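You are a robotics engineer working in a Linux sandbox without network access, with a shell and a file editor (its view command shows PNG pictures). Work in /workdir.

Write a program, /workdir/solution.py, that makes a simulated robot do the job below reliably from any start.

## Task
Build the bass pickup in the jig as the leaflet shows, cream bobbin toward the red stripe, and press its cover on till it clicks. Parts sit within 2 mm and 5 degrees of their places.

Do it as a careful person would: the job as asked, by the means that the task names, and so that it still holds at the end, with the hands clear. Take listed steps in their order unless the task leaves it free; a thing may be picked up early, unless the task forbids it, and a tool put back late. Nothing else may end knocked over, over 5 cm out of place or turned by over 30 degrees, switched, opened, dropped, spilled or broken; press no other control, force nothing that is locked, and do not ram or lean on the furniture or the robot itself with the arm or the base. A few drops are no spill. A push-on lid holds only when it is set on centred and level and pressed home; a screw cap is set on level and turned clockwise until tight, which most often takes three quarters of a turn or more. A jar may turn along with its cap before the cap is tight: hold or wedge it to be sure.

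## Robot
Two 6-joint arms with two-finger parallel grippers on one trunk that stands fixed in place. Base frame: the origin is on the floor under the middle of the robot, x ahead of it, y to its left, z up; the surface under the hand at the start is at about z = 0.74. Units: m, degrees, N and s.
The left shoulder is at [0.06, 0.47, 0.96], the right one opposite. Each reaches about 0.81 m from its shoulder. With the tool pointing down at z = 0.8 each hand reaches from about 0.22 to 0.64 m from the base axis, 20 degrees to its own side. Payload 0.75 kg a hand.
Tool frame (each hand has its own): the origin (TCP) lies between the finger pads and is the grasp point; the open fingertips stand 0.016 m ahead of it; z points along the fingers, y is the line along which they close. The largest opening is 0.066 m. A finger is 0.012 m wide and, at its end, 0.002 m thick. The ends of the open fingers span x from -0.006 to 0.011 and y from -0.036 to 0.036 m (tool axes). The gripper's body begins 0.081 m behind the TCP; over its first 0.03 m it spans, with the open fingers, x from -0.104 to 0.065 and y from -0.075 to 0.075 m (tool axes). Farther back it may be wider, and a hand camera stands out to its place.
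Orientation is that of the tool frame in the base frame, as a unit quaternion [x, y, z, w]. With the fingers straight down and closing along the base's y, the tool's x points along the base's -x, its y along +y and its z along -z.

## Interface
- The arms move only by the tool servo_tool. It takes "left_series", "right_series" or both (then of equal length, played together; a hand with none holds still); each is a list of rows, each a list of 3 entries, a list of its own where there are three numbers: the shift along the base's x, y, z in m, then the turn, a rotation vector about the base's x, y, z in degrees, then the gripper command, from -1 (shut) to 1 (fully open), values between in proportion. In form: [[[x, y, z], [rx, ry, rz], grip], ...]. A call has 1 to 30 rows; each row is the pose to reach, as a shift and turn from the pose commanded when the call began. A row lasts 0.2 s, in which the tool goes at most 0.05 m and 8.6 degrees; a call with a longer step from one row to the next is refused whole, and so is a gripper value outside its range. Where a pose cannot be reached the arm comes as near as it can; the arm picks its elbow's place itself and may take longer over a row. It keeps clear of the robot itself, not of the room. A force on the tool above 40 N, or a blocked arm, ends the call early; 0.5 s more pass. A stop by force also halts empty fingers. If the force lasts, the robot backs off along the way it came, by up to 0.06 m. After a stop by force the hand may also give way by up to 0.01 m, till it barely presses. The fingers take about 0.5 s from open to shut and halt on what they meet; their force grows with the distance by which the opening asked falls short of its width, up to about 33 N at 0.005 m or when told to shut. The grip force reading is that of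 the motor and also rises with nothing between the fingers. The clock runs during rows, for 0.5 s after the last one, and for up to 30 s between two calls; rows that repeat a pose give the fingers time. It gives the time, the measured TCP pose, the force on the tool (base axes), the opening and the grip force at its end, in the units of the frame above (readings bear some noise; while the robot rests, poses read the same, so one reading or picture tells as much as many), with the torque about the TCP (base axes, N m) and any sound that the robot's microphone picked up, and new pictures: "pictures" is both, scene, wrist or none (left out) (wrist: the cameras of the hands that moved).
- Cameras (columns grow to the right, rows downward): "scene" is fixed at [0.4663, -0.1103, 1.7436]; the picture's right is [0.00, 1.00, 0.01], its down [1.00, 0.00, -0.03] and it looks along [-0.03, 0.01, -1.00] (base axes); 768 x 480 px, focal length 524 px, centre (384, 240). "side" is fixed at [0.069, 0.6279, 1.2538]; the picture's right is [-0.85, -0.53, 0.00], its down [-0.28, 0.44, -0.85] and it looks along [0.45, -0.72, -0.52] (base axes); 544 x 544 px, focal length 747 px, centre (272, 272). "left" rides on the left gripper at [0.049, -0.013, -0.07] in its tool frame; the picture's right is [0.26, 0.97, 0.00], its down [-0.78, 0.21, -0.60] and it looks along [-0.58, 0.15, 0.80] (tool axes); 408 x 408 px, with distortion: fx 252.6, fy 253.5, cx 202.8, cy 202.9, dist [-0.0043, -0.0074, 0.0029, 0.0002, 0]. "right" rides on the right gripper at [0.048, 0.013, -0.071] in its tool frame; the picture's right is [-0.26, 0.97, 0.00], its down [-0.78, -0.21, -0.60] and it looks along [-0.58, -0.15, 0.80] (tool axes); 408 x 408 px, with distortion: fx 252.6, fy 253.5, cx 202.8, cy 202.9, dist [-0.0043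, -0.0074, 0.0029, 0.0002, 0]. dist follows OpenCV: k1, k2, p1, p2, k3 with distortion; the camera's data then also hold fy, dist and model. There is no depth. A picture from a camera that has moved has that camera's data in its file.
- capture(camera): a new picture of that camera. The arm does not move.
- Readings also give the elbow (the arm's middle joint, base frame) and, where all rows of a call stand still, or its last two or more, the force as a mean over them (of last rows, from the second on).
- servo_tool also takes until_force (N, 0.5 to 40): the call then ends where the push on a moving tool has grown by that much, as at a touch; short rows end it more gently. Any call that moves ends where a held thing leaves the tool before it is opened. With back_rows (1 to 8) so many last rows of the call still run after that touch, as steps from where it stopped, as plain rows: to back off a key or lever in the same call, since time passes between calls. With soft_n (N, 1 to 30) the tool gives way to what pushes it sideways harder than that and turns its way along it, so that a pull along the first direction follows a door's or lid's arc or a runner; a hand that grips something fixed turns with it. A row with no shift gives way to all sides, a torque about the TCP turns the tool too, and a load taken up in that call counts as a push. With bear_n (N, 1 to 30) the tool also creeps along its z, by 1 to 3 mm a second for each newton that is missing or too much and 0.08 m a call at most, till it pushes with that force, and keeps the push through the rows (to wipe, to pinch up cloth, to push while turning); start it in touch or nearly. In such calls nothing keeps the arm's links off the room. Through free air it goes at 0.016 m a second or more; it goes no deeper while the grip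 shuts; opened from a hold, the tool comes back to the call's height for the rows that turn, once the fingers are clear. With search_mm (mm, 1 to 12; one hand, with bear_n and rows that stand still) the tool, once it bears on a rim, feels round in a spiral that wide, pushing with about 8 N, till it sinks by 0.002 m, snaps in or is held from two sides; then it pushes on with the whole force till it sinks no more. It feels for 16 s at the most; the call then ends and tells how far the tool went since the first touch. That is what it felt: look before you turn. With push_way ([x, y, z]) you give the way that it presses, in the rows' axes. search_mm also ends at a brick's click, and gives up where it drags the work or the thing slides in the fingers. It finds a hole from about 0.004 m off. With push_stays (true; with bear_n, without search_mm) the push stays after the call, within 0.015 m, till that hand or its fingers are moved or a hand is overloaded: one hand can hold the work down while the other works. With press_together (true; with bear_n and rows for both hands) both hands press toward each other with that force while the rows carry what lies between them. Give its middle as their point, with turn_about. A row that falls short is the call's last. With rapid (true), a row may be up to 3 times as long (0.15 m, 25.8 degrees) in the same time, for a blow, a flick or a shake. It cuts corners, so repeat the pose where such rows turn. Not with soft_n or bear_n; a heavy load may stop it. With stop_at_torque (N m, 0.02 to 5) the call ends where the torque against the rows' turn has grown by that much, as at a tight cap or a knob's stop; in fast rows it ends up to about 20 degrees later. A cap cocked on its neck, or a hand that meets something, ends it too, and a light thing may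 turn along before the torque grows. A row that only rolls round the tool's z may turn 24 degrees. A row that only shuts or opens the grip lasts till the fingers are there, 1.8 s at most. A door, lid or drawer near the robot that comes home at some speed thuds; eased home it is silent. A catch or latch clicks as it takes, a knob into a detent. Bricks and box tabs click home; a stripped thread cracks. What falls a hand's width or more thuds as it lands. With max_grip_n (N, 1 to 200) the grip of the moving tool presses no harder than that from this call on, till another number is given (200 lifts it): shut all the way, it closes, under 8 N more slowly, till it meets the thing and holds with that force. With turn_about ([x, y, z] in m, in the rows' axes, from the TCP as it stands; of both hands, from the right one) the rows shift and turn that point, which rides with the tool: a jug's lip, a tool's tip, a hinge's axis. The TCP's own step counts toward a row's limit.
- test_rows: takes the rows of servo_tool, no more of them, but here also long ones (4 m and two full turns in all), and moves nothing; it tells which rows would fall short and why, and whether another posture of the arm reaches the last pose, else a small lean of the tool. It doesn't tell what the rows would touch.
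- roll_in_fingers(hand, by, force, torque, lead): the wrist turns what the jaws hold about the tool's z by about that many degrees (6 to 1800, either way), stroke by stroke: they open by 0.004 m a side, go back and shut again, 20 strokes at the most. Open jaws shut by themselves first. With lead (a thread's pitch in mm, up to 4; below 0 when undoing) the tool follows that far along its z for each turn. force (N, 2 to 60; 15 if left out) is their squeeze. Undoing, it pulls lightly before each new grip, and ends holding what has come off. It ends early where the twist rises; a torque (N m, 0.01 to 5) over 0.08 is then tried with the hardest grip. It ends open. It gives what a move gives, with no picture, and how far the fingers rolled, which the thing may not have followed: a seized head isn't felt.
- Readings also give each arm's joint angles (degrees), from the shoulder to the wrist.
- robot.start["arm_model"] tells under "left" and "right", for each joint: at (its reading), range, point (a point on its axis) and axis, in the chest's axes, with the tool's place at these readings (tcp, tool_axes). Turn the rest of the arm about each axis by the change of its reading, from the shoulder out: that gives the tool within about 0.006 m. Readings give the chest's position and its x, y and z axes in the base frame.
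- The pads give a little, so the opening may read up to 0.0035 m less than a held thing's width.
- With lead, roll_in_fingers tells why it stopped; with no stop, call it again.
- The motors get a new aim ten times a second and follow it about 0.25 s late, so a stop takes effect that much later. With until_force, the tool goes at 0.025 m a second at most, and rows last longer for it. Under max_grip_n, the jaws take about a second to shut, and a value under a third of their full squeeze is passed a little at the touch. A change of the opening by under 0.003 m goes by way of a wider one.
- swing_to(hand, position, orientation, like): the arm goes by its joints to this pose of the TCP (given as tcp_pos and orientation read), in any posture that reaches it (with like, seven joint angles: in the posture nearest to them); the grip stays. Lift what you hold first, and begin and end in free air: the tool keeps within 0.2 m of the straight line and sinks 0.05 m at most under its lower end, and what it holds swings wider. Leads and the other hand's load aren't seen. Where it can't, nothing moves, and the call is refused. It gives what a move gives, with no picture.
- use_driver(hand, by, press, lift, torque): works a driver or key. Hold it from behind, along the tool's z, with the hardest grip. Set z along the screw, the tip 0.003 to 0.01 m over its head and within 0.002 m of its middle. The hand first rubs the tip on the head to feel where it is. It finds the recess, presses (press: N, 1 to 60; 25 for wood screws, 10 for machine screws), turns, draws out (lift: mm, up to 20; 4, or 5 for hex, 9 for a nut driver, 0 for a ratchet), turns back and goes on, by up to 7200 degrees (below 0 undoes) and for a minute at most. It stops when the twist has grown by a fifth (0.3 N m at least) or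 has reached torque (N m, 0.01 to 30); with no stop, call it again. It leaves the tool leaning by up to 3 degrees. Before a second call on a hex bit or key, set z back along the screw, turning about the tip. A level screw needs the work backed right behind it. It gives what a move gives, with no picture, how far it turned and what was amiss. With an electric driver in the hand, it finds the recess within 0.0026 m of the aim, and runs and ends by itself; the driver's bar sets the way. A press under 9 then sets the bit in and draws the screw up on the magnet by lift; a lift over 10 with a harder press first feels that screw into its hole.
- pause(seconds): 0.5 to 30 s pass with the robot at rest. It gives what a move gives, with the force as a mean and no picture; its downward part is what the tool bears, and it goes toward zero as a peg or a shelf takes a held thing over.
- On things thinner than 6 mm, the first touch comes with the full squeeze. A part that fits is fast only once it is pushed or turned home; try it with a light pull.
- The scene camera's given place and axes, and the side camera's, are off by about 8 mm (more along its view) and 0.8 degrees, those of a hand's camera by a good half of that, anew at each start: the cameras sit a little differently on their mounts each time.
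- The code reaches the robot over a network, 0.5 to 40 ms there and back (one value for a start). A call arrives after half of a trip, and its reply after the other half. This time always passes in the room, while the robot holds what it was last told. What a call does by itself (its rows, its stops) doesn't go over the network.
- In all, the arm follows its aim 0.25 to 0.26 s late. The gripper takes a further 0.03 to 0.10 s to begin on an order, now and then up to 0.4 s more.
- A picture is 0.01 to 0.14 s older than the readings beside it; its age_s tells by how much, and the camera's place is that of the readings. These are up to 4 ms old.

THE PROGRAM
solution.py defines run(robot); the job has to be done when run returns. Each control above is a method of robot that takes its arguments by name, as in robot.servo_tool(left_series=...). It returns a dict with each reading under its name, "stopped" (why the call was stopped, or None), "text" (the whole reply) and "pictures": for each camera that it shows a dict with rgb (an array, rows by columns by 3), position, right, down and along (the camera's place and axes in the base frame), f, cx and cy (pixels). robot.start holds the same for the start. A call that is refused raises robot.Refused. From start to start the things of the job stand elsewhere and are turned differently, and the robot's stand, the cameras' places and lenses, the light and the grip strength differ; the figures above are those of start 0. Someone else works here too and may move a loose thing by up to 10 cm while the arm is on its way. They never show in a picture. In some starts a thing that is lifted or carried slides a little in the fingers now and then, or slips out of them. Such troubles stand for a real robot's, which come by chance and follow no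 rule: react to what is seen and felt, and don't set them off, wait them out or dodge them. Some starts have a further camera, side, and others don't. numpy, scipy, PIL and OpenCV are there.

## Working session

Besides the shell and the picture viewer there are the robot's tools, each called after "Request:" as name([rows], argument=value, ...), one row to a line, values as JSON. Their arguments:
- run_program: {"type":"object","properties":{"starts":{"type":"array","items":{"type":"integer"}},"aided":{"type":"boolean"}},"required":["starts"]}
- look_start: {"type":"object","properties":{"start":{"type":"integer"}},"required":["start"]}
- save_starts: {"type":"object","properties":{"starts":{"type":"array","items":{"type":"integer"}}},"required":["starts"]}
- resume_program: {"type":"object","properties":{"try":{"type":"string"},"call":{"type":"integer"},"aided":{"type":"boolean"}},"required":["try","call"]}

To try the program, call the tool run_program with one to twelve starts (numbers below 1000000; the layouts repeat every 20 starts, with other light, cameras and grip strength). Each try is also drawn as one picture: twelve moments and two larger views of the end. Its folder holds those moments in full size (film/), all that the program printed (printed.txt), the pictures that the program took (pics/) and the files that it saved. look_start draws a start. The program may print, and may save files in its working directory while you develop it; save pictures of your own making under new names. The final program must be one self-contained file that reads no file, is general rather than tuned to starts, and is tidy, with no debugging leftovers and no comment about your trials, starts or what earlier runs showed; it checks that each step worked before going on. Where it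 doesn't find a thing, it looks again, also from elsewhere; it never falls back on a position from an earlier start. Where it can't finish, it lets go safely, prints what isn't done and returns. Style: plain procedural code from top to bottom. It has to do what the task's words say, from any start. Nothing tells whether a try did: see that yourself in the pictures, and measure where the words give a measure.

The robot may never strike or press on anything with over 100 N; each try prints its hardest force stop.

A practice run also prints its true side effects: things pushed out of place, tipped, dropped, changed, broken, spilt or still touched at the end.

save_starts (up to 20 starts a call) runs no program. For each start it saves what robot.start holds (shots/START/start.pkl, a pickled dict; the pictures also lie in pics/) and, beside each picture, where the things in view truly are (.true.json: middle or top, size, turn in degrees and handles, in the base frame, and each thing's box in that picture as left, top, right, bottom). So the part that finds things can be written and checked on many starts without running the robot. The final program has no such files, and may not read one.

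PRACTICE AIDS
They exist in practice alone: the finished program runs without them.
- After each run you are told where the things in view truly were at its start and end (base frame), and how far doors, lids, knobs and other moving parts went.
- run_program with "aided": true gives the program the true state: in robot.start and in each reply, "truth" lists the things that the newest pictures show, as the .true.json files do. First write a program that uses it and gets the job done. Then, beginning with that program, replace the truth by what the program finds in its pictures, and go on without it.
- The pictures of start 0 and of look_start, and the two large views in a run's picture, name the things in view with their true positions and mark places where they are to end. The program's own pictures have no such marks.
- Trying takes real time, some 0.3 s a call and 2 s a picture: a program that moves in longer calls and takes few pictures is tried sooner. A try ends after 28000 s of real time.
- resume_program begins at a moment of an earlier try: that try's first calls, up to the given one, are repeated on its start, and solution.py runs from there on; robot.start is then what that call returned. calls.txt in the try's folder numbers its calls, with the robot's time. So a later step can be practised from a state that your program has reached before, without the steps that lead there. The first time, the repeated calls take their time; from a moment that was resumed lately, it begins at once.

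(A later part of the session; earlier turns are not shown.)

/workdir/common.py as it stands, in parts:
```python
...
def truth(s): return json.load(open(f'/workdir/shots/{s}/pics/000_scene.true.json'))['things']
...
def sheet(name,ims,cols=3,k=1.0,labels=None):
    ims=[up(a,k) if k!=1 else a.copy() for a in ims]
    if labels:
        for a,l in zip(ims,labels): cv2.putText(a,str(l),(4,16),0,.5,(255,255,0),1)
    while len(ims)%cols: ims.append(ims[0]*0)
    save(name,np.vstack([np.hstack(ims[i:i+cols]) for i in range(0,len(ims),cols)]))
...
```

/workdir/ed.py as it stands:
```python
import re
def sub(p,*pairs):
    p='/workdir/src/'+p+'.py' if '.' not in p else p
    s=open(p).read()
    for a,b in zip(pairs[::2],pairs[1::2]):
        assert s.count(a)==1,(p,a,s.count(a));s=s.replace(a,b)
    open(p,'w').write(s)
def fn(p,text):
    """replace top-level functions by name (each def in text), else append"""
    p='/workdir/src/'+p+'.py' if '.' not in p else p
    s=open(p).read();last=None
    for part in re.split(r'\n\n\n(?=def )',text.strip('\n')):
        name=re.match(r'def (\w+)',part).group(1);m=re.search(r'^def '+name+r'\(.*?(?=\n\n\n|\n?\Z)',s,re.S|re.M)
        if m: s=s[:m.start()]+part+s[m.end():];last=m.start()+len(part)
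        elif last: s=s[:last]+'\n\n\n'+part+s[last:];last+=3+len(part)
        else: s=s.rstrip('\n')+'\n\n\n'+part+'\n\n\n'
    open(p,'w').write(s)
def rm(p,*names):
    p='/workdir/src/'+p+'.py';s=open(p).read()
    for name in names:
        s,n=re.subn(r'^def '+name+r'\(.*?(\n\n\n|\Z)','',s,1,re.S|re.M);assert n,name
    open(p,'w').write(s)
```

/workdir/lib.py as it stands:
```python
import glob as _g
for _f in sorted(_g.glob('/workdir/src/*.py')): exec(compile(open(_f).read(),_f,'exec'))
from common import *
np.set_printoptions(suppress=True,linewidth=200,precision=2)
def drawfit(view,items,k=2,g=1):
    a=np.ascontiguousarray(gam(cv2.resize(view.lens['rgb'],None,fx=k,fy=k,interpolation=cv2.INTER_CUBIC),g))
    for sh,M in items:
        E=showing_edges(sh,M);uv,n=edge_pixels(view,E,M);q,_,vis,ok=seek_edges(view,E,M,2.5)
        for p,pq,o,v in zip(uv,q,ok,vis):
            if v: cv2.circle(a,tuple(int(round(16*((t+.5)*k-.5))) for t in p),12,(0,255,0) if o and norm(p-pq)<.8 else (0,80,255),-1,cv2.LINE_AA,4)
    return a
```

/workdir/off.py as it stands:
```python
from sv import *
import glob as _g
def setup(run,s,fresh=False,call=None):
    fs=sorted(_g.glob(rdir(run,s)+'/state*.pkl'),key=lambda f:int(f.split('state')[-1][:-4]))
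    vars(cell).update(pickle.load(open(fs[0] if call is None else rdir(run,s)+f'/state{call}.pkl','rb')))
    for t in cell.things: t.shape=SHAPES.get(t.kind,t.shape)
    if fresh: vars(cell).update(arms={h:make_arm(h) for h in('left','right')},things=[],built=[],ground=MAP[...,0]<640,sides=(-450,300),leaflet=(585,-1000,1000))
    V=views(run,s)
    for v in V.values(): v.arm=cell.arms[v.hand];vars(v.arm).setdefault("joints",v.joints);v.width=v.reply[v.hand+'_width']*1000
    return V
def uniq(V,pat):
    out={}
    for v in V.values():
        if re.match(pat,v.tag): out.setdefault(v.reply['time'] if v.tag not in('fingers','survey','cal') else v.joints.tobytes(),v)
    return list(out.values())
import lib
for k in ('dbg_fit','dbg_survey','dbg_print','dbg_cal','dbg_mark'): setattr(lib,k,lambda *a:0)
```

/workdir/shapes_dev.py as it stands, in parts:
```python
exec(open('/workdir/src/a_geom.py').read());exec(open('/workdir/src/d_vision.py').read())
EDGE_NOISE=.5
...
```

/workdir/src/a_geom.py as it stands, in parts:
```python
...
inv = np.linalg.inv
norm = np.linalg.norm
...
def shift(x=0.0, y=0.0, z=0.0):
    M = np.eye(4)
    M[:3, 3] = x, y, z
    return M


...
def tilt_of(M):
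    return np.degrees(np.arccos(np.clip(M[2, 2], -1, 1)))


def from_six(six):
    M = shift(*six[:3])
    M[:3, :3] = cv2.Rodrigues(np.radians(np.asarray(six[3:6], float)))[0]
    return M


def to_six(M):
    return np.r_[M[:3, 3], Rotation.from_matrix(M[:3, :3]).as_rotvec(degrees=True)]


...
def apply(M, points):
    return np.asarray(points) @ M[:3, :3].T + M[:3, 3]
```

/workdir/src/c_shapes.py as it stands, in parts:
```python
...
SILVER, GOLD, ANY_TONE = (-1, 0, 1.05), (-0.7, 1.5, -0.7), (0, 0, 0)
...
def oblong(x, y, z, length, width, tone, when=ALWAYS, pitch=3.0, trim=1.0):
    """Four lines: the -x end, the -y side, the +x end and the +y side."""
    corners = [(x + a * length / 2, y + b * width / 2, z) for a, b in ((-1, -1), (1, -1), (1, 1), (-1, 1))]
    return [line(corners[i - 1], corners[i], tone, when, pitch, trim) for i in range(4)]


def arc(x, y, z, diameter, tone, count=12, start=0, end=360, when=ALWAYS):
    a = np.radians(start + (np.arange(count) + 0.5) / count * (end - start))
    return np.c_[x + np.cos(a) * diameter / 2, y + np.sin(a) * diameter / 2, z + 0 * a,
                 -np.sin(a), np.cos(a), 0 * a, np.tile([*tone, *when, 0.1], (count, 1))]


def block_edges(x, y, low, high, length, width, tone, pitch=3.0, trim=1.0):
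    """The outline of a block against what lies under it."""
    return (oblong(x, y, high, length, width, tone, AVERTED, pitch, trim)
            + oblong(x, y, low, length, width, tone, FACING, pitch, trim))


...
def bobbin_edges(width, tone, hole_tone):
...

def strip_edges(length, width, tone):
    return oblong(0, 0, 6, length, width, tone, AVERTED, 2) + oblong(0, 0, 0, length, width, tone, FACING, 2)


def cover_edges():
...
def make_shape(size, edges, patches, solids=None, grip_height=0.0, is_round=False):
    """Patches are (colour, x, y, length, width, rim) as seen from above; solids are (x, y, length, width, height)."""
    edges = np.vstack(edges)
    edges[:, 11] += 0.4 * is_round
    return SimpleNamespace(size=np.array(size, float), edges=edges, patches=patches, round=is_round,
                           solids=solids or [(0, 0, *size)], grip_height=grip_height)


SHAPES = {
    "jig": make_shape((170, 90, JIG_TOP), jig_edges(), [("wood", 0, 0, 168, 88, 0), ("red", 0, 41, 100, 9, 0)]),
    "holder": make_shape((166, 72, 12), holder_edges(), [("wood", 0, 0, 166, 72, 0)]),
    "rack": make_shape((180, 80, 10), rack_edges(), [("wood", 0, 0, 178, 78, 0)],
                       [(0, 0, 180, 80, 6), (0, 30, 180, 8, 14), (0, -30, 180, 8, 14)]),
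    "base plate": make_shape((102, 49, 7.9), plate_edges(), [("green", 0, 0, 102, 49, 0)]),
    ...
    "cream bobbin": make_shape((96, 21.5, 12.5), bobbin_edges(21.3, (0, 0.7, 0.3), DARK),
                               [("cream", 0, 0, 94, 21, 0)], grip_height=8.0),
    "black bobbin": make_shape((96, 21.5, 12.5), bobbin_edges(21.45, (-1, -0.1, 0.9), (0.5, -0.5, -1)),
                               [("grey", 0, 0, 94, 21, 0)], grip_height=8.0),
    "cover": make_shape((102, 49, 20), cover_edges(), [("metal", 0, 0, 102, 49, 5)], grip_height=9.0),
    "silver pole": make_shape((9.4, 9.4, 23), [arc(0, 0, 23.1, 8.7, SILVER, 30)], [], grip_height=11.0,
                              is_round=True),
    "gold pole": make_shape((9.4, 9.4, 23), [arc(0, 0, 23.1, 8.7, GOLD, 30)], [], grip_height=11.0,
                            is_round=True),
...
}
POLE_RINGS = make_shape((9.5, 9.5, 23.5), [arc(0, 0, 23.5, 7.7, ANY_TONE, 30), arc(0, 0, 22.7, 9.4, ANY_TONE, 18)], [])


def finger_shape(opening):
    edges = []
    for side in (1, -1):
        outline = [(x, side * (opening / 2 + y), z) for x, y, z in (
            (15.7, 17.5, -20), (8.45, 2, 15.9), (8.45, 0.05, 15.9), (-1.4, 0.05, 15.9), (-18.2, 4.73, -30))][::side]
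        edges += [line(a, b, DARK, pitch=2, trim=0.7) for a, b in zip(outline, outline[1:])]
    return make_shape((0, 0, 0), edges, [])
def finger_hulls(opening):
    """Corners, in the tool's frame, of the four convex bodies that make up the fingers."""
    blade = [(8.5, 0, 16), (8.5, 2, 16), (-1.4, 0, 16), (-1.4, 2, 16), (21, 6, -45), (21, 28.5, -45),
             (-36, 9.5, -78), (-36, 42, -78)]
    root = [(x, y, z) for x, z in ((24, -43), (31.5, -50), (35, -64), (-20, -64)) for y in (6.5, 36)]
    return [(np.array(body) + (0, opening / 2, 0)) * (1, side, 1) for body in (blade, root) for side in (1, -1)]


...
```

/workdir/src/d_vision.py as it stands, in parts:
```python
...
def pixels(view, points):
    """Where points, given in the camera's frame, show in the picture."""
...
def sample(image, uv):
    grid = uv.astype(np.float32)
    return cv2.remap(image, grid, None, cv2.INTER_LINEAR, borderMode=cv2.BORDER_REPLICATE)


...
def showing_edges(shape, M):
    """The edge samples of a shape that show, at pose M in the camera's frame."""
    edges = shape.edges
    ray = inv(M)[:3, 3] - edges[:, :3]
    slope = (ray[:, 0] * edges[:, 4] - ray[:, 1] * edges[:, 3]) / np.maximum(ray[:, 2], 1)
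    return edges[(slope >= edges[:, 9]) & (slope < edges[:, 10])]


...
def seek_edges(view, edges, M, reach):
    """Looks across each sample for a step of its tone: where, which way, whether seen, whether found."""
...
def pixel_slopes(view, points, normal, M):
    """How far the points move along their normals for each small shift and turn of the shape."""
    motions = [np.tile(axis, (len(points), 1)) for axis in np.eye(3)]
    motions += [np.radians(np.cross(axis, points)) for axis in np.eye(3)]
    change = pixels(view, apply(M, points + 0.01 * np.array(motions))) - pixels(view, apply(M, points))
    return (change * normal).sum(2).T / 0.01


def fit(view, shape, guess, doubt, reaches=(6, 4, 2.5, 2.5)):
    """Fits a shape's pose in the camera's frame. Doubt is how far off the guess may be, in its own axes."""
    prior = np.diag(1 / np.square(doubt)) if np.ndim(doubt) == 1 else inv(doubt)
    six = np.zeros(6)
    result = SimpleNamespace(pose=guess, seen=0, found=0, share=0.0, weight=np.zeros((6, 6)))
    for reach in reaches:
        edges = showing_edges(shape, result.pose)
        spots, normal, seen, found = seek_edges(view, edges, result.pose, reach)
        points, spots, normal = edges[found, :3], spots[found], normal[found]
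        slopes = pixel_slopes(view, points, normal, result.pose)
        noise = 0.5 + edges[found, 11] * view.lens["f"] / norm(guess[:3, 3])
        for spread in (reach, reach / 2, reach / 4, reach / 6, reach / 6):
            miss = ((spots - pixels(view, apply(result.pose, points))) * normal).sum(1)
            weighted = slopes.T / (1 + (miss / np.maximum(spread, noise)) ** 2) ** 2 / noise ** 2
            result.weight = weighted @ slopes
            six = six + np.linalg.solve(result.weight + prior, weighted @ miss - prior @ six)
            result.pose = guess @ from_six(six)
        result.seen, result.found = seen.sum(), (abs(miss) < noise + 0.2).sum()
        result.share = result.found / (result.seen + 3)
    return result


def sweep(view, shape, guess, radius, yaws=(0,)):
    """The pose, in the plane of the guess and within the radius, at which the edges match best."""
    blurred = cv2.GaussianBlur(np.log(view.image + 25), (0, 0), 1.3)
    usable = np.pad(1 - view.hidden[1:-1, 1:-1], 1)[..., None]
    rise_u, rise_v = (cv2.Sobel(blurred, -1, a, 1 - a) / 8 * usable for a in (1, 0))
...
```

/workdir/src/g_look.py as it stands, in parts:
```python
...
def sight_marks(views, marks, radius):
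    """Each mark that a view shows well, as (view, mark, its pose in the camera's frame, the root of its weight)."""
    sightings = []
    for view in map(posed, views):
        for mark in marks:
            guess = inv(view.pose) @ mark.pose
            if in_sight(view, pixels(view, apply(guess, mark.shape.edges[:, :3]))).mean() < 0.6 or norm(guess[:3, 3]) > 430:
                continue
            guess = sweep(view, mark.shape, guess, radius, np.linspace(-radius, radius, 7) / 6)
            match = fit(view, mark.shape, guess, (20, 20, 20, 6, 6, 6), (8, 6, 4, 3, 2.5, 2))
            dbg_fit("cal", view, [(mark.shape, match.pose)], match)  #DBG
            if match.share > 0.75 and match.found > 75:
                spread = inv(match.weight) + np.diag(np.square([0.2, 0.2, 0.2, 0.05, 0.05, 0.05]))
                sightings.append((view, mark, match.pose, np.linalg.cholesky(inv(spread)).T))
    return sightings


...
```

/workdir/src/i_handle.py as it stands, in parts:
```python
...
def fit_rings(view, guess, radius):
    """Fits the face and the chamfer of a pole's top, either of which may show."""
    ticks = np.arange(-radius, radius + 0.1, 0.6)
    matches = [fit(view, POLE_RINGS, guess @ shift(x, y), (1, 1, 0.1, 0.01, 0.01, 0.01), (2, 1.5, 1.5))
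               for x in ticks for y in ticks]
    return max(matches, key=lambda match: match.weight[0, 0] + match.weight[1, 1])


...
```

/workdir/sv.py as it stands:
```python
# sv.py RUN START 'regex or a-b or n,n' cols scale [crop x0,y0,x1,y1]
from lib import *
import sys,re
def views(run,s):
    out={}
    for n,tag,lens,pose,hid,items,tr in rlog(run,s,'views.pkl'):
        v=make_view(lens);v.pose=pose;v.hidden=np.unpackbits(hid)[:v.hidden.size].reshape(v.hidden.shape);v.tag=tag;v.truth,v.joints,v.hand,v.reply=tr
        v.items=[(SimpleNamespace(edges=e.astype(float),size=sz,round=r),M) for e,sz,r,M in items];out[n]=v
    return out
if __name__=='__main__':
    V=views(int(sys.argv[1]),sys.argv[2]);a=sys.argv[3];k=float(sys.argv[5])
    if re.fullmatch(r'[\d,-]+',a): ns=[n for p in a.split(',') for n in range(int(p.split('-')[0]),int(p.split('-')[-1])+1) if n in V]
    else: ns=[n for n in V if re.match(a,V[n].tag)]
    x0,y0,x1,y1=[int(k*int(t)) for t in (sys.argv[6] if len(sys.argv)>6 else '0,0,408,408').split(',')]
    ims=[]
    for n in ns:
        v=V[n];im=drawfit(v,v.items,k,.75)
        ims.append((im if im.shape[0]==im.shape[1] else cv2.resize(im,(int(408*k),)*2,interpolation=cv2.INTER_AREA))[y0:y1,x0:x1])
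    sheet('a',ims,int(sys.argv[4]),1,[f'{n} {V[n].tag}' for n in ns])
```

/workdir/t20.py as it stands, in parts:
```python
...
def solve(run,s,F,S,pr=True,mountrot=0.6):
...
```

```bash
cd /workdir && cat > t43.py <<'E'
from off import *
for s in (1,3,11):
    V=views(23,s)
    for n,v in V.items():
        if re.match('(hold|seated) spacer',v.tag):
            T=v.truth if isinstance(v.truth,list) else v.truth['things']
            P=v.pose@v.items[0][1]
            t=min([t for t in T if 'spacer' in t['name']],key=lambda t:norm(np.array(t['centre'])*1000-P[:3,3]))
            print(s,n,v.tag,t['centre'],t['yaw'],t['tilt'],t['foot_top_z'],'est',(P@shift(z=3))[:3,3],round(tilt_of(P),1))
E
python t43.py
```

```text
1 108 hold spacer [0.494, -0.042, 0.789] 89.0 1 [0.786, 0.793] est [495.06 -40.5  788.27] 9.9
1 110 hold spacer [0.496, -0.04, 0.773] 89.0 4 [0.766, 0.779] est [496.6  -37.3  771.29] 7.0
1 112 hold spacer [0.499, -0.04, 0.766] 87.0 4 [0.76, 0.773] est [499.9  -37.68 764.7 ] 10.2
1 115 seated spacer [0.499, -0.04, 0.767] 87.0 4 [0.76, 0.773] est [499.22 -42.21 763.05] 1.3
1 117 hold spacer [0.457, -0.041, 0.792] 89.0 2 [0.788, 0.795] est [458.46 -39.48 790.57] 7.8
1 119 hold spacer [0.461, -0.04, 0.774] 90.0 6 [0.766, 0.782] est [461.88 -37.2  772.98] 6.6
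1 121 hold spacer [0.464, -0.043, 0.767] 88.0 4 [0.76, 0.773] est [465.31 -40.46 764.11] 10.5
1 124 seated spacer [0.462, -0.045, 0.767] 85.0 4 [0.76, 0.773] est [462.23 -40.67 759.61] 2.2
3 106 hold spacer [0.493, -0.091, 0.792] 90.0 0 [0.789, 0.795] est [493.9  -85.91 790.81] 6.3
3 108 hold spacer [0.496, -0.09, 0.773] 89.0 6 [0.765, 0.78] est [496.47 -84.79 771.91] 0.2
3 110 hold spacer [0.495, -0.091, 0.763] 90.0 1 [0.76, 0.766] est [496.03 -85.14 762.03] 6.7
3 113 seated spacer [0.495, -0.091, 0.763] 90.0 0 [0.76, 0.766] est [496.08 -86.79 763.11] 0.4
3 115 hold spacer [0.458, -0.094, 0.789] 90.0 1 [0.786, 0.792] est [458.72 -89.16 789.04] 7.2
3 117 hold spacer [0.46, -0.09, 0.771] 89.0 6 [0.763, 0.779] est [461.3  -85.71 771.27] 0.2
3 119 hold spacer [0.461, -0.089, 0.766] 88.0 5 [0.76, 0.773] est [462.04 -83.63 764.17] 0.6
3 122 seated spacer [0.461, -0.089, 0.767] 88.0 4 [0.76, 0.773] est [461.68 -85.32 763.03] 0.4
11 102 hold spacer [0.496, -0.044, 0.787] 90.0 1 [0.784, 0.791] est [503.48 -44.94 787.01] 8.4
11 104 hold spacer [0.497, -0.042, 0.77] 89.0 2 [0.766, 0.775] est [504.84 -42.15 770.22] 8.2
11 106 hold spacer [0.496, -0.041, 0.763] 89.0 2 [0.76, 0.766] est [503.49 -41.85 764.  ] 8.3
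11 109 seated spacer [0.496, -0.041, 0.768] 90.0 53 [0.764, 0.771] est [504.39 -43.99 766.23] 0.6
11 111 hold spacer [0.461, -0.044, 0.787] 90.0 1 [0.784, 0.791] est [468.52 -45.72 786.84] 8.9
11 113 hold spacer [0.462, -0.041, 0.773] 89.0 2 [0.768, 0.778] est [469.29 -42.43 772.66] 3.3
11 115 hold spacer [0.459, -0.041, 0.764] 90.0 1 [0.76, 0.767] est [466.36 -43.38 763.46] 2.3
11 118 seated spacer [0.458, -0.041, 0.763] 90.0 0 [0.76, 0.766] est [465.55 -43.63 763.05] 0.9
```

```bash
cd /workdir && cat > t44.py <<'E'
from off import *
ims=[]
for s,n in ((1,108),(3,106),(11,102)):
    V=setup(23,s);v=V[n];k=3
    a=np.ascontiguousarray(gam(cv2.resize(v.lens['rgb'],None,fx=k,fy=k,interpolation=cv2.INTER_CUBIC),.55))
    for h,c in zip(finger_hulls(v.width),[(255,0,0),(0,255,0),(255,255,0),(0,255,255)]):
        o=cv2.convexHull(np.rint((pixels(v,apply(inv(v.arm.mount),h))+.5)*k).astype(np.int32));cv2.polylines(a,[o],True,c,1)
    ims.append(a[20*k:300*k,130*k:280*k])
sheet('a',ims,3)
E
rm -f v/a.png; python t44.py
```

```text
(no output)
```

View /workdir/v/a.png

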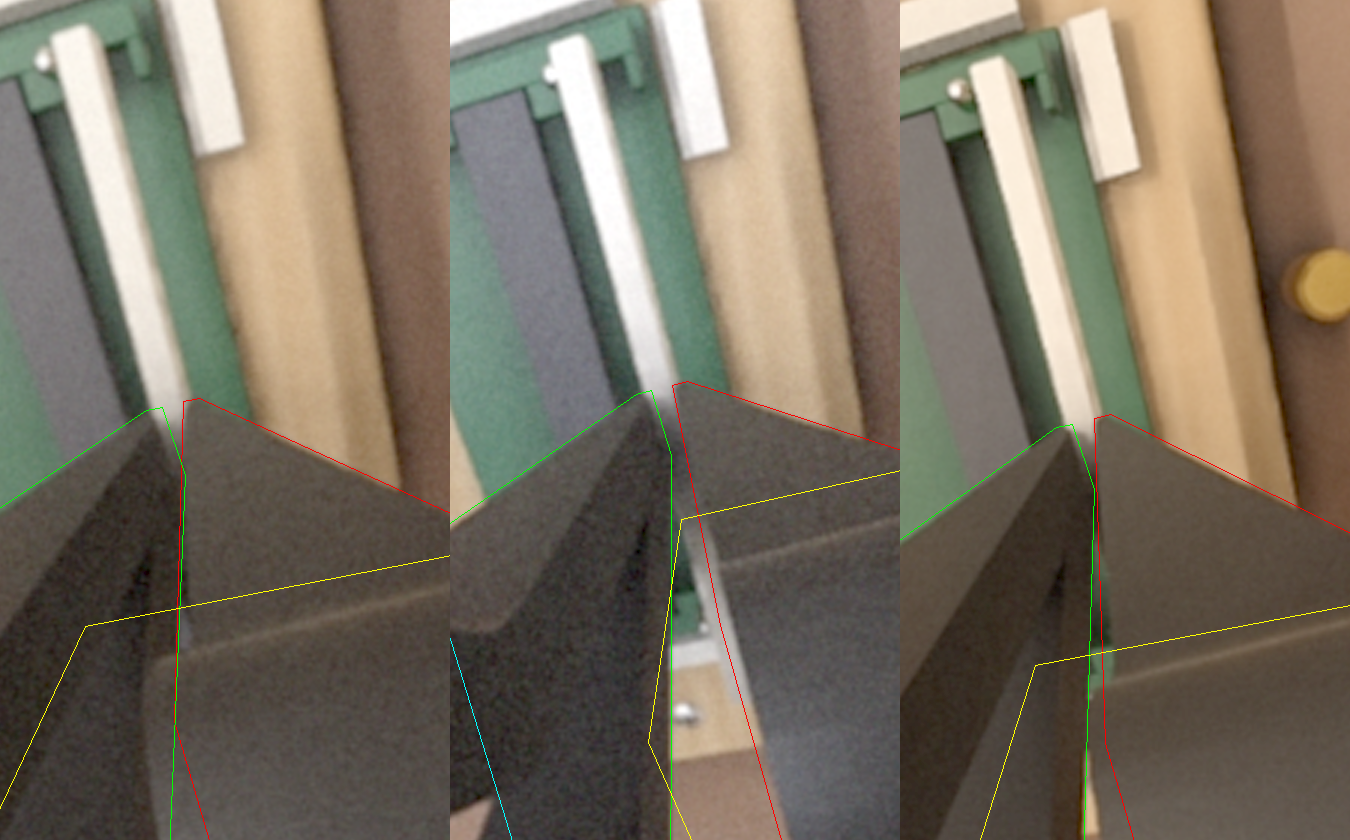

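```bash
cd /workdir && cat > e.py <<'E'
from ed import *
fn('d_vision','''
def fit(view, shape, guess, doubt, reaches=(6, 4, 2.5, 2.5)):
    """Fits a shape's pose in the camera's frame. Doubt is how far off the guess may be, in its own axes.

    A seventh unknown takes up the pixels by which bright things seem to swell.
    """
    prior, values = np.diag(1 / np.square([*doubt, 0.5])), np.zeros(7)
    result = SimpleNamespace(pose=guess)
    for reach in reaches:
        edges = showing_edges(shape, result.pose)
        spots, normal, seen, found = seek_edges(view, edges, result.pose, reach)
        edges, spots, normal = edges[found], spots[found], normal[found]
        swell = np.sign(edges[:, 6:9].sum(1))
        slopes = np.c_[pixel_slopes(view, edges[:, :3], normal, result.pose), swell]
        noise = 0.5 + edges[:, 11] * view.lens["f"] / norm(guess[:3, 3])
        for spread in (reach, reach / 2, reach / 4, reach / 6, reach / 6):
            miss = ((spots - pixels(view, apply(result.pose, edges[:, :3]))) * normal).sum(1) - swell * values[6]
            weighted = slopes.T / (1 + (miss / np.maximum(spread, noise)) ** 2) ** 2 / noise ** 2
            weight = weighted @ slopes + prior
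            values = values + np.linalg.solve(weight, weighted @ miss - prior @ values)
            result.pose = guess @ from_six(values)
        result.seen, result.found = seen.sum(), (abs(miss) < noise + 0.2).sum()
    result.share, result.spread = result.found / (result.seen + 3), inv(weight)[:6, :6]
    result.swell = values[6]  #DBG
    return result
''')
sub('g_look','spread = inv(match.weight) +','spread = match.spread +')
sub('i_handle','max(matches, key=lambda match: match.weight[0, 0] + match.weight[1, 1])','max(matches, key=lambda match: np.trace(inv(match.spread[:2, :2])))')
E
python e.py; cat > t45.py <<'E'
from off import *
import copy
def toned(sh,tone,hole=None):
    sh=copy.copy(sh);e=sh.edges.copy();m=(e[:,6:9]==e[0,6:9]).all(1);e[m,6:9]=tone
    if hole is not None: e[~m,6:9]=hole
    sh.edges=e;return sh
for kind,tones in (('ferrite bar',[((-.3,-.8,.9),),((0,-1,1),),((.5,-1.5,1),),((0,-1.6,1.6),),((0,0,0),),((.5,-1,1),)]),('black bobbin',[((-1,-.1,.9),),((0,0,0),),((0,0,0),(0,0,0)),((-.3,-1,1),),((0,-1,.7),),((0,-1.5,1.3),)])):
  sh=[toned(SHAPES[kind],*t) for t in tones]
  for s in (1,3,11):
    V=setup(23,s)
    for n,v in V.items():
        if re.match('(locate|hold|seated) '+kind,v.tag):
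            ms=[fit(v,x,v.items[0][1],(1,1,.5,.5,1,1),(4,3,2,2)) for x in sh]
            print(s,n,v.tag[:12],' | '.join('%.2f %5.2f %5.2f %5.2f'%(m.share,m.swell,*to_six(inv(v.items[0][1])@m.pose)[:2]) for m in ms))
E
python t45.py
```

```text
1 98 locate ferri 0.84 -0.12  0.05 -0.04 | 0.80  0.00  0.12  0.05 | 0.47  0.00  0.53  0.04 | 0.83  0.00  0.12  0.06 | 0.74  0.00 -0.08  0.04 | 0.38 -1.40  0.15 -0.47
1 99 hold ferrite 0.78  0.05  0.01  0.00 | 0.76  0.00  0.06 -0.01 | 0.86  0.00  0.03 -0.06 | 0.76  0.00  0.06 -0.00 | 0.44  0.00 -0.11 -0.33 | 0.82 -1.40 -0.13 -0.58
1 101 hold ferrite 0.54 -0.10  0.02  0.02 | 0.58  0.00  0.01 -0.02 | 0.60  0.00  0.03 -0.01 | 0.58  0.00  0.01 -0.00 | 0.38  0.00  0.02  0.05 | 0.48 -0.48  0.23 -1.00
1 103 hold ferrite 0.49  0.05 -0.02 -0.03 | 0.57  0.00  0.04 -0.00 | 0.63  0.00  0.05  0.01 | 0.65  0.00  0.04  0.00 | 0.56  0.00 -0.09 -0.63 | 0.69 -1.45  0.18 -0.50
1 106 seated ferri 0.22  0.16  0.04  0.06 | 0.36  0.00 -0.04 -0.34 | 0.51  0.00 -0.05 -0.35 | 0.47  0.00 -0.05 -0.27 | 0.51  0.00  0.02  0.84 | 0.87 -1.45 -0.22  0.23
3 96 locate ferri 0.82 -0.14  0.03 -0.03 | 0.80  0.00  0.10  0.08 | 0.54  0.00  0.24  0.12 | 0.81  0.00  0.09  0.07 | 0.78  0.00 -0.15  0.08 | 0.43 -1.57  0.00 -0.36
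3 97 hold ferrite 0.84  0.23 -0.06 -0.05 | 0.75  0.00 -0.12 -0.34 | 0.87  0.00 -0.13 -0.21 | 0.75  0.00 -0.12 -0.34 | 0.77  0.00 -0.22 -0.21 | 0.68 -0.93 -0.08 -0.45
3 99 hold ferrite 0.45 -0.18  0.06  0.09 | 0.47  0.00 -0.14 -0.11 | 0.62  0.00 -0.10 -0.02 | 0.52  0.00 -0.14 -0.11 | 0.55  0.00  0.02 -0.20 | 0.76 -0.93  0.03 -0.30
3 101 hold ferrite 0.41  0.02 -0.02  0.03 | 0.42  0.00  0.04  0.07 | 0.62  0.00  0.02  0.13 | 0.62  0.00  0.05  0.17 | 0.53  0.00 -0.05 -0.25 | 0.75 -1.25  0.26 -0.31
3 104 seated ferri 0.29 -0.12 -0.01 -0.05 | 0.44  0.00 -0.03 -0.04 | 0.49  0.00 -0.02 -0.05 | 0.46  0.00 -0.01 -0.03 | 0.54  0.00  0.07  0.99 | 0.94 -1.25 -0.24  0.42
11 92 locate ferri 0.88 -0.11  0.04 -0.02 | 0.84  0.00  0.12  0.02 | 0.48  0.00  0.00  0.02 | 0.87  0.00  0.11  0.01 | 0.82  0.00 -0.05  0.05 | 0.38 -1.45  0.00 -0.22
11 93 hold ferrite 0.88  0.12 -0.04 -0.03 | 0.82  0.00 -0.04 -0.08 | 0.86  0.00 -0.03 -0.08 | 0.85  0.00 -0.03 -0.09 | 0.89  0.00 -0.07  0.03 | 0.86 -1.12 -0.13 -0.79
11 95 hold ferrite 0.46 -0.06  0.02  0.03 | 0.55  0.00  0.05  0.02 | 0.61  0.00  0.06  0.04 | 0.57  0.00  0.06  0.03 | 0.52  0.00 -0.05 -0.47 | 0.93 -1.43 -0.15 -0.53
11 97 hold ferrite 0.41  0.10 -0.04 -0.04 | 0.50  0.00  0.01  0.05 | 0.65  0.00  0.07  0.10 | 0.54  0.00  0.04  0.09 | 0.45  0.00 -0.04  0.12 | 0.88 -1.38  0.17 -0.53
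11 100 seated ferri 0.21  0.16  0.06  0.08 | 0.34  0.00 -0.02 -0.56 | 0.51  0.00 -0.04 -0.56 | 0.46  0.00 -0.06 -0.45 | 0.44  0.00  0.06  0.06 | 0.91 -1.28 -0.37  0.04
1 125 locate black 0.85 -0.12  0.01 -0.02 | 0.92 -0.14 -0.00  0.03 | 0.92  0.00 -0.02  0.04 | 0.82 -0.11  0.00 -0.03 | 0.77 -0.09 -0.01 -0.02 | 0.82 -0.10  0.00 -0.04
1 126 hold black b 0.78 -0.08 -0.01  0.00 | 0.95 -0.17 -0.02  0.01 | 0.91  0.00 -0.02  0.00 | 0.79 -0.08 -0.01  0.00 | 0.79 -0.08 -0.02  0.00 | 0.80 -0.08 -0.01 -0.01
1 128 hold black b 0.70 -0.13 -0.01 -0.01 | 0.91 -0.16 -0.02  0.03 | 0.87  0.00 -0.01  0.04 | 0.73 -0.11 -0.02 -0.00 | 0.73 -0.09 -0.02  0.01 | 0.74 -0.12 -0.02  0.01
1 130 hold black b 0.64 -0.07  0.01 -0.02 | 0.94 -0.12 -0.02  0.01 | 0.93  0.00 -0.03  0.00 | 0.71 -0.06 -0.02  0.00 | 0.71 -0.06 -0.02  0.00 | 0.70 -0.06 -0.03  0.01
1 133 seated black 0.20 -0.29 -0.21  0.09 | 0.20 -0.52  0.09  0.34 | 0.18  0.00  0.06  0.39 | 0.17 -0.20 -0.15 -0.14 | 0.14 -0.11 -0.13 -0.04 | 0.17 -0.10  0.02  0.38
3 123 locate black 0.88 -0.15  0.00 -0.00 | 0.75 -0.18 -0.01 -0.02 | 0.62  0.00 -0.01 -0.03 | 0.81 -0.13  0.00 -0.01 | 0.71 -0.14 -0.00 -0.05 | 0.76 -0.14  0.02 -0.02
3 124 locate black 0.88 -0.06 -0.03  0.02 | 0.96 -0.09 -0.01  0.02 | 0.96  0.00 -0.00 -0.00 | 0.81 -0.06 -0.03  0.02 | 0.78 -0.06 -0.02  0.02 | 0.83 -0.08 -0.03  0.03
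3 125 hold black b 0.64 -0.07  0.01 -0.01 | 0.66 -0.13  0.03  0.07 | 0.69  0.00  0.03  0.07 | 0.68 -0.05  0.02 -0.02 | 0.67 -0.04  0.02 -0.01 | 0.68 -0.06  0.01 -0.01
3 127 hold black b 0.54 -0.06  0.01  0.01 | 0.76 -0.09  0.02 -0.03 | 0.71  0.00  0.02 -0.05 | 0.58 -0.07  0.01 -0.02 | 0.59 -0.06  0.01 -0.01 | 0.62 -0.08  0.01 -0.01
3 129 hold black b 0.52 -0.06  0.01  0.00 | 0.74 -0.12 -0.00  0.08 | 0.72  0.00 -0.01  0.08 | 0.53 -0.05 -0.01  0.03 | 0.53 -0.05 -0.01  0.04 | 0.55 -0.07 -0.00  0.04
3 132 seated black 0.46 -0.09  0.07 -0.03 | 0.71 -0.11 -0.27  0.03 | 0.59  0.00 -0.28  0.05 | 0.50 -0.09  0.12 -0.05 | 0.49 -0.09  0.14 -0.06 | 0.51 -0.09 -0.07 -0.03
11 119 locate black 0.64 -0.10 -0.03  0.00 | 0.72 -0.16 -0.06  0.02 | 0.70  0.00 -0.06  0.02 | 0.63 -0.08 -0.03 -0.00 | 0.61 -0.06 -0.03  0.00 | 0.62 -0.08 -0.03  0.01
11 120 hold black b 0.52 -0.14 -0.00 -0.01 | 0.73 -0.19 -0.07 -0.03 | 0.79  0.00 -0.07 -0.05 | 0.60 -0.10 -0.05 -0.02 | 0.60 -0.09 -0.06 -0.03 | 0.60 -0.12 -0.03 -0.00
11 122 hold black b 0.53 -0.19 -0.00 -0.01 | 0.61 -0.16 -0.00 -0.03 | 0.62  0.00 -0.01 -0.03 | 0.62 -0.15 -0.01 -0.03 | 0.62 -0.15 -0.01 -0.03 | 0.63 -0.14 -0.01 -0.02
11 124 hold black b 0.50  0.13  0.01 -0.07 | 0.46  0.14  0.01  0.02 | 0.48  0.00 -0.06  0.01 | 0.55  0.18  0.03 -0.15 | 0.52  0.19  0.04 -0.12 | 0.50  0.17 -0.01 -0.32
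11 127 seated black 0.49  0.25 -0.05 -0.13 | 0.43  0.22 -0.26 -0.05 | 0.45  0.00 -0.31 -0.03 | 0.60  0.31  0.23 -0.27 | 0.56  0.35  0.24 -0.28 | 0.65  0.34  0.15 -0.28
```

```bash
cd /workdir && cat > t46.py <<'E'
from off import *
ims=[]
for s,n in ((3,96),(3,99),(3,104),(11,100),(3,132)):
    V=setup(23,s);v=V[n];k=5
    sh,M=v.items[0];c=pixels(v,apply(M,[30,0,6])).astype(int);c[1]=max(c[1],50)
    a=np.ascontiguousarray(gam(cv2.resize(v.lens['rgb'],None,fx=k,fy=k,interpolation=cv2.INTER_CUBIC),.6))
    ims.append(a[(c[1]-50)*k:(c[1]+50)*k,(c[0]-38)*k:(c[0]+38)*k])
    if n in(96,104):
        ys=np.arange(-9,9.1,.5);P=np.array([[(x,y,6) for y in ys] for x in np.arange(10,35)])
        L=sample(v.light,pixels(v,apply(M,P))).mean(0)
        for ch in range(3): print(n,' '.join('%3.0f'%t for t in L[:,ch]))
sheet('a',ims,5)
E
rm -f v/a.png; python t46.py
```

```text
96  16  13  10   8   7   6   5   5   6   6   6   6   6   6   6   6   6   6   6   6   6   6   7   7   7   7   7   7   7  10  15  21  26  27  29  30  30
96   9   7   5   4   4   3   3   4   5   5   6   6   6   6   6   6   6   6   6   6   6   6   6   7   7   7   7   6   6   7  10  14  16  17  18  19  19
96   4   3   2   2   2   2   3   4   6   7   7   7   7   7   8   8   8   8   8   8   8   8   8   8   8   8   8   8   7   7   7   9  10  10  10  10  10
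104   5   4   3   3   2   2   2   5   9  12  13  13  13  13  13  13  13  13  13  13  13  13  13  13  13  13  13  13  12  11   9   8   8   8   8   8   9
104  11   9   8   6   5   4   3   5   9  12  13  13  13  13  13  13  13  13  13  13  13  13  13  13  13  13  13  13  13  14  15  16  17  17  18  19  20
104   7   6   6   5   4   3   3   6  12  15  16  16  17  17  17  16  17  17  17  17  17  17  17  17  17  17  17  17  16  15  14  13  13  13  14  14  15
```

View /workdir/v/a.png

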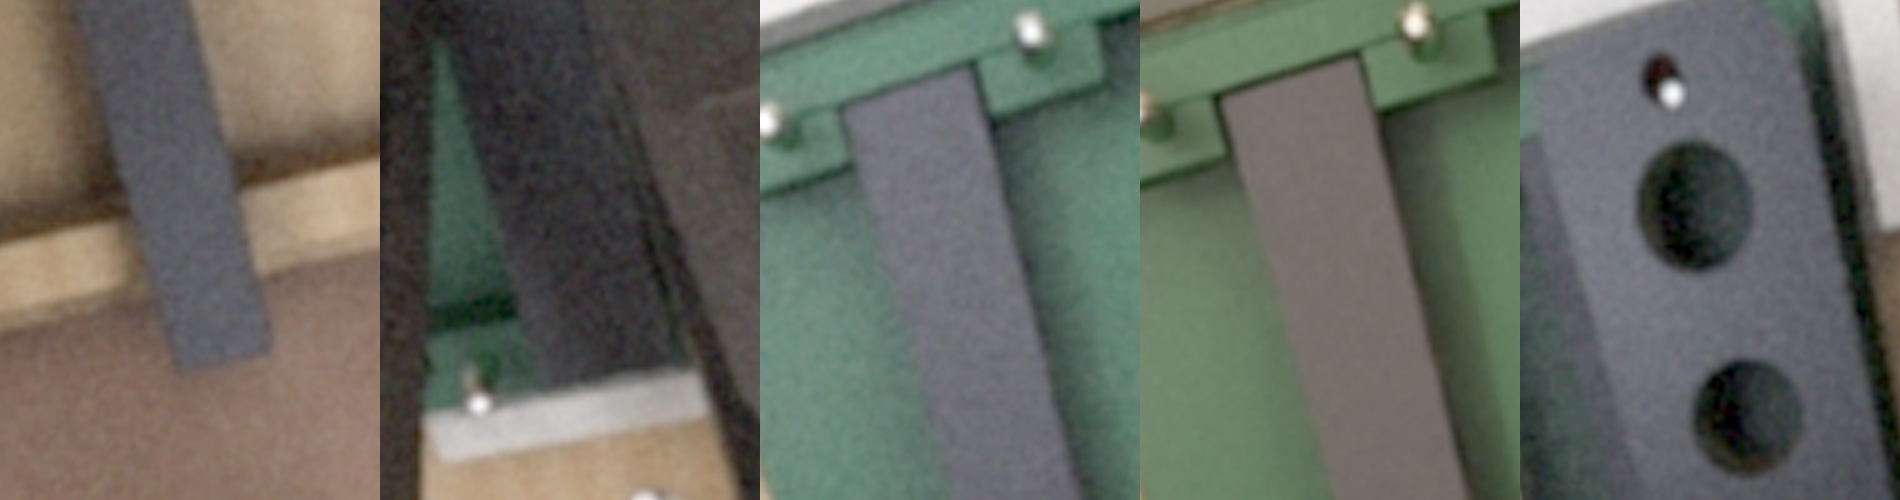

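```bash
cd /workdir && cat > e.py <<'E'
from ed import *
fn('c_shapes','''
def strip_edges(length, width, tone):
    return block_edges(0, 0, 0, 6, length, width, tone, 2)[1::2] + block_edges(0, 0, 0, 6, length, width, tone, width / 5.5)[::2]
''')
sub('c_shapes','''POLE_RINGS = make_shape((9.5, 9.5, 23.5), [arc(0, 0, 23.5, 7.7, ANY_TONE, 30), arc(0, 0, 22.7, 9.4, ANY_TONE, 18)], [])
''','''POLE_RINGS = make_shape((9.5, 9.5, 23.5), [arc(0, 0, 23.5, 7.7, ANY_TONE, 30), arc(0, 0, 22.7, 9.4, ANY_TONE, 18)], [])

# Against the other parts, other edges stand out than against the table.
SHAPES_IN_JIG = {
    **SHAPES, "silver pole": POLE_RINGS, "gold pole": POLE_RINGS,
    "ferrite bar": make_shape((88, 12, 6), oblong(0, 0, 6, 87.5, 11.7, (0.6, -0.9, 0.9), pitch=2), []),
    "black bobbin": make_shape((96, 21.5, 12.5), bobbin_edges(21.45, ANY_TONE, (0.5, -0.5, -1)), []),
}
''','''[("cream", 0, 0, 94, 21, 0)], grip_height=8.0''','''[("cream", 0, 0, 94, 21, 0)], grip_height=9.0''','''[("grey", 0, 0, 94, 21, 0)], grip_height=8.0''','''[("grey", 0, 0, 94, 21, 0)], grip_height=9.0''',
'SILVER, 30)], [], grip_height=11.0','SILVER, 30)], [], grip_height=13.0','GOLD, 30)], [], grip_height=11.0','GOLD, 30)], [], grip_height=13.0')
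E
python e.py; cat > t45.py <<'E'
from off import *
sh=[make_shape((88,12,6),oblong(0,0,6,87.5,w,t,pitch=2),[]) for w,t in((11.7,(.6,-.9,.9)),(11.3,(.6,-.9,.9)),(11.3,(.8,-1.3,1)),(11.3,(0,-.8,1.2)),(11.3,(0,0,0)))]
for s in (1,3,11):
    V=setup(23,s)
    for n,v in V.items():
        if re.match('(hold|seated) ferr',v.tag):
            ms=[fit(v,x,v.items[0][1],(1,1,.5+3*('seat' in v.tag),.5,1,1),(4,3,2,2)) for x in sh]
            print(s,n,v.tag[:4],' | '.join('%.2f %5.2f %5.2f %5.2f %5.2f'%(m.share,m.swell,*to_six(inv(v.items[0][1])@m.pose)[:3]) for m in ms))
E
python t45.py
```

```text
1 99 hold 0.86 -0.51  0.20 -0.22 -0.10 | 0.86 -0.03  0.36 -0.21 -0.02 | 0.92  0.11  0.23 -0.20  0.02 | 0.80  0.01  0.36 -0.27 -0.00 | 0.92  0.00 -0.03 -0.19  0.01
1 101 hold 0.80 -1.10  0.02 -0.11 -0.24 | 0.80 -0.62  0.15 -0.06 -0.13 | 0.86 -0.43  0.03 -0.26 -0.10 | 0.78 -0.64  0.16 -0.06 -0.14 | 0.68  0.00 -0.06 -0.28 -0.14
1 103 hold 0.80 -0.79  0.40 -0.08 -0.19 | 0.80 -0.28  0.55 -0.06 -0.08 | 0.86 -0.17  0.54 -0.17 -0.07 | 0.80 -0.33  0.53 -0.07 -0.09 | 0.69  0.00 -0.13 -0.18 -0.21
1 106 seat 0.94 -0.64 -0.23  0.15 -1.94 | 0.93 -0.15 -0.33  0.21 -2.32 | 0.92 -0.24 -0.52 -0.00 -0.81 | 0.72 -0.17 -0.43  0.16 -1.64 | 0.58  0.00  0.09  0.01 -0.22
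3 97 hold 0.58 -0.64  0.08 -0.05 -0.12 | 0.60 -0.16  0.21 -0.09 -0.04 | 0.68  0.03  0.18 -0.10 -0.01 | 0.58 -0.09  0.18 -0.36 -0.00 | 0.91  0.00 -0.03 -0.12  0.12
3 99 hold 0.75 -0.54  0.31 -0.08 -0.11 | 0.75 -0.05  0.45 -0.07 -0.03 | 0.80 -0.01  0.15 -0.06 -0.00 | 0.69 -0.08  0.48 -0.08 -0.03 | 0.67  0.00  0.00 -0.03  0.04
3 101 hold 0.73 -0.84  0.40 -0.10 -0.17 | 0.73 -0.37  0.57 -0.08 -0.09 | 0.80 -0.28  0.53 -0.20 -0.32 | 0.67 -0.40  0.56 -0.03 -0.10 | 0.61  0.00 -0.09 -0.07  0.03
3 104 seat 0.93 -0.70 -0.19  0.39 -1.74 | 0.95 -0.26 -0.25  0.44 -2.28 | 0.94 -0.35 -0.40  0.31 -1.09 | 0.91 -0.26 -0.25  0.46 -2.24 | 0.64  0.00  0.09  0.35  0.01
11 93 hold 0.77 -0.53  0.12 -0.35 -0.11 | 0.79 -0.02  0.29 -0.29 -0.01 | 0.79  0.05  0.23 -0.26 -0.00 | 0.79 -0.02  0.28 -0.31 -0.01 | 0.91  0.00 -0.08 -0.18 -0.13
11 95 hold 0.84 -0.70  0.12 -0.18 -0.14 | 0.84 -0.19  0.28 -0.15 -0.04 | 0.95 -0.12  0.21 -0.19 -0.03 | 0.82 -0.18  0.28 -0.18 -0.03 | 0.71  0.00 -0.10 -0.18 -0.21
11 97 hold 0.81 -0.68  0.42 -0.17 -0.15 | 0.82 -0.16  0.59 -0.15 -0.06 | 0.95 -0.11  0.57 -0.20 -0.05 | 0.73 -0.17  0.58 -0.18 -0.06 | 0.76  0.00 -0.13 -0.16 -0.28
11 100 seat 0.96 -0.61 -0.32 -0.00 -1.58 | 0.97 -0.14 -0.41  0.05 -1.98 | 0.93 -0.25 -0.56 -0.10 -0.86 | 0.76 -0.27 -0.59 -0.09 -0.76 | 0.87  0.00  0.14 -0.13 -0.50
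```

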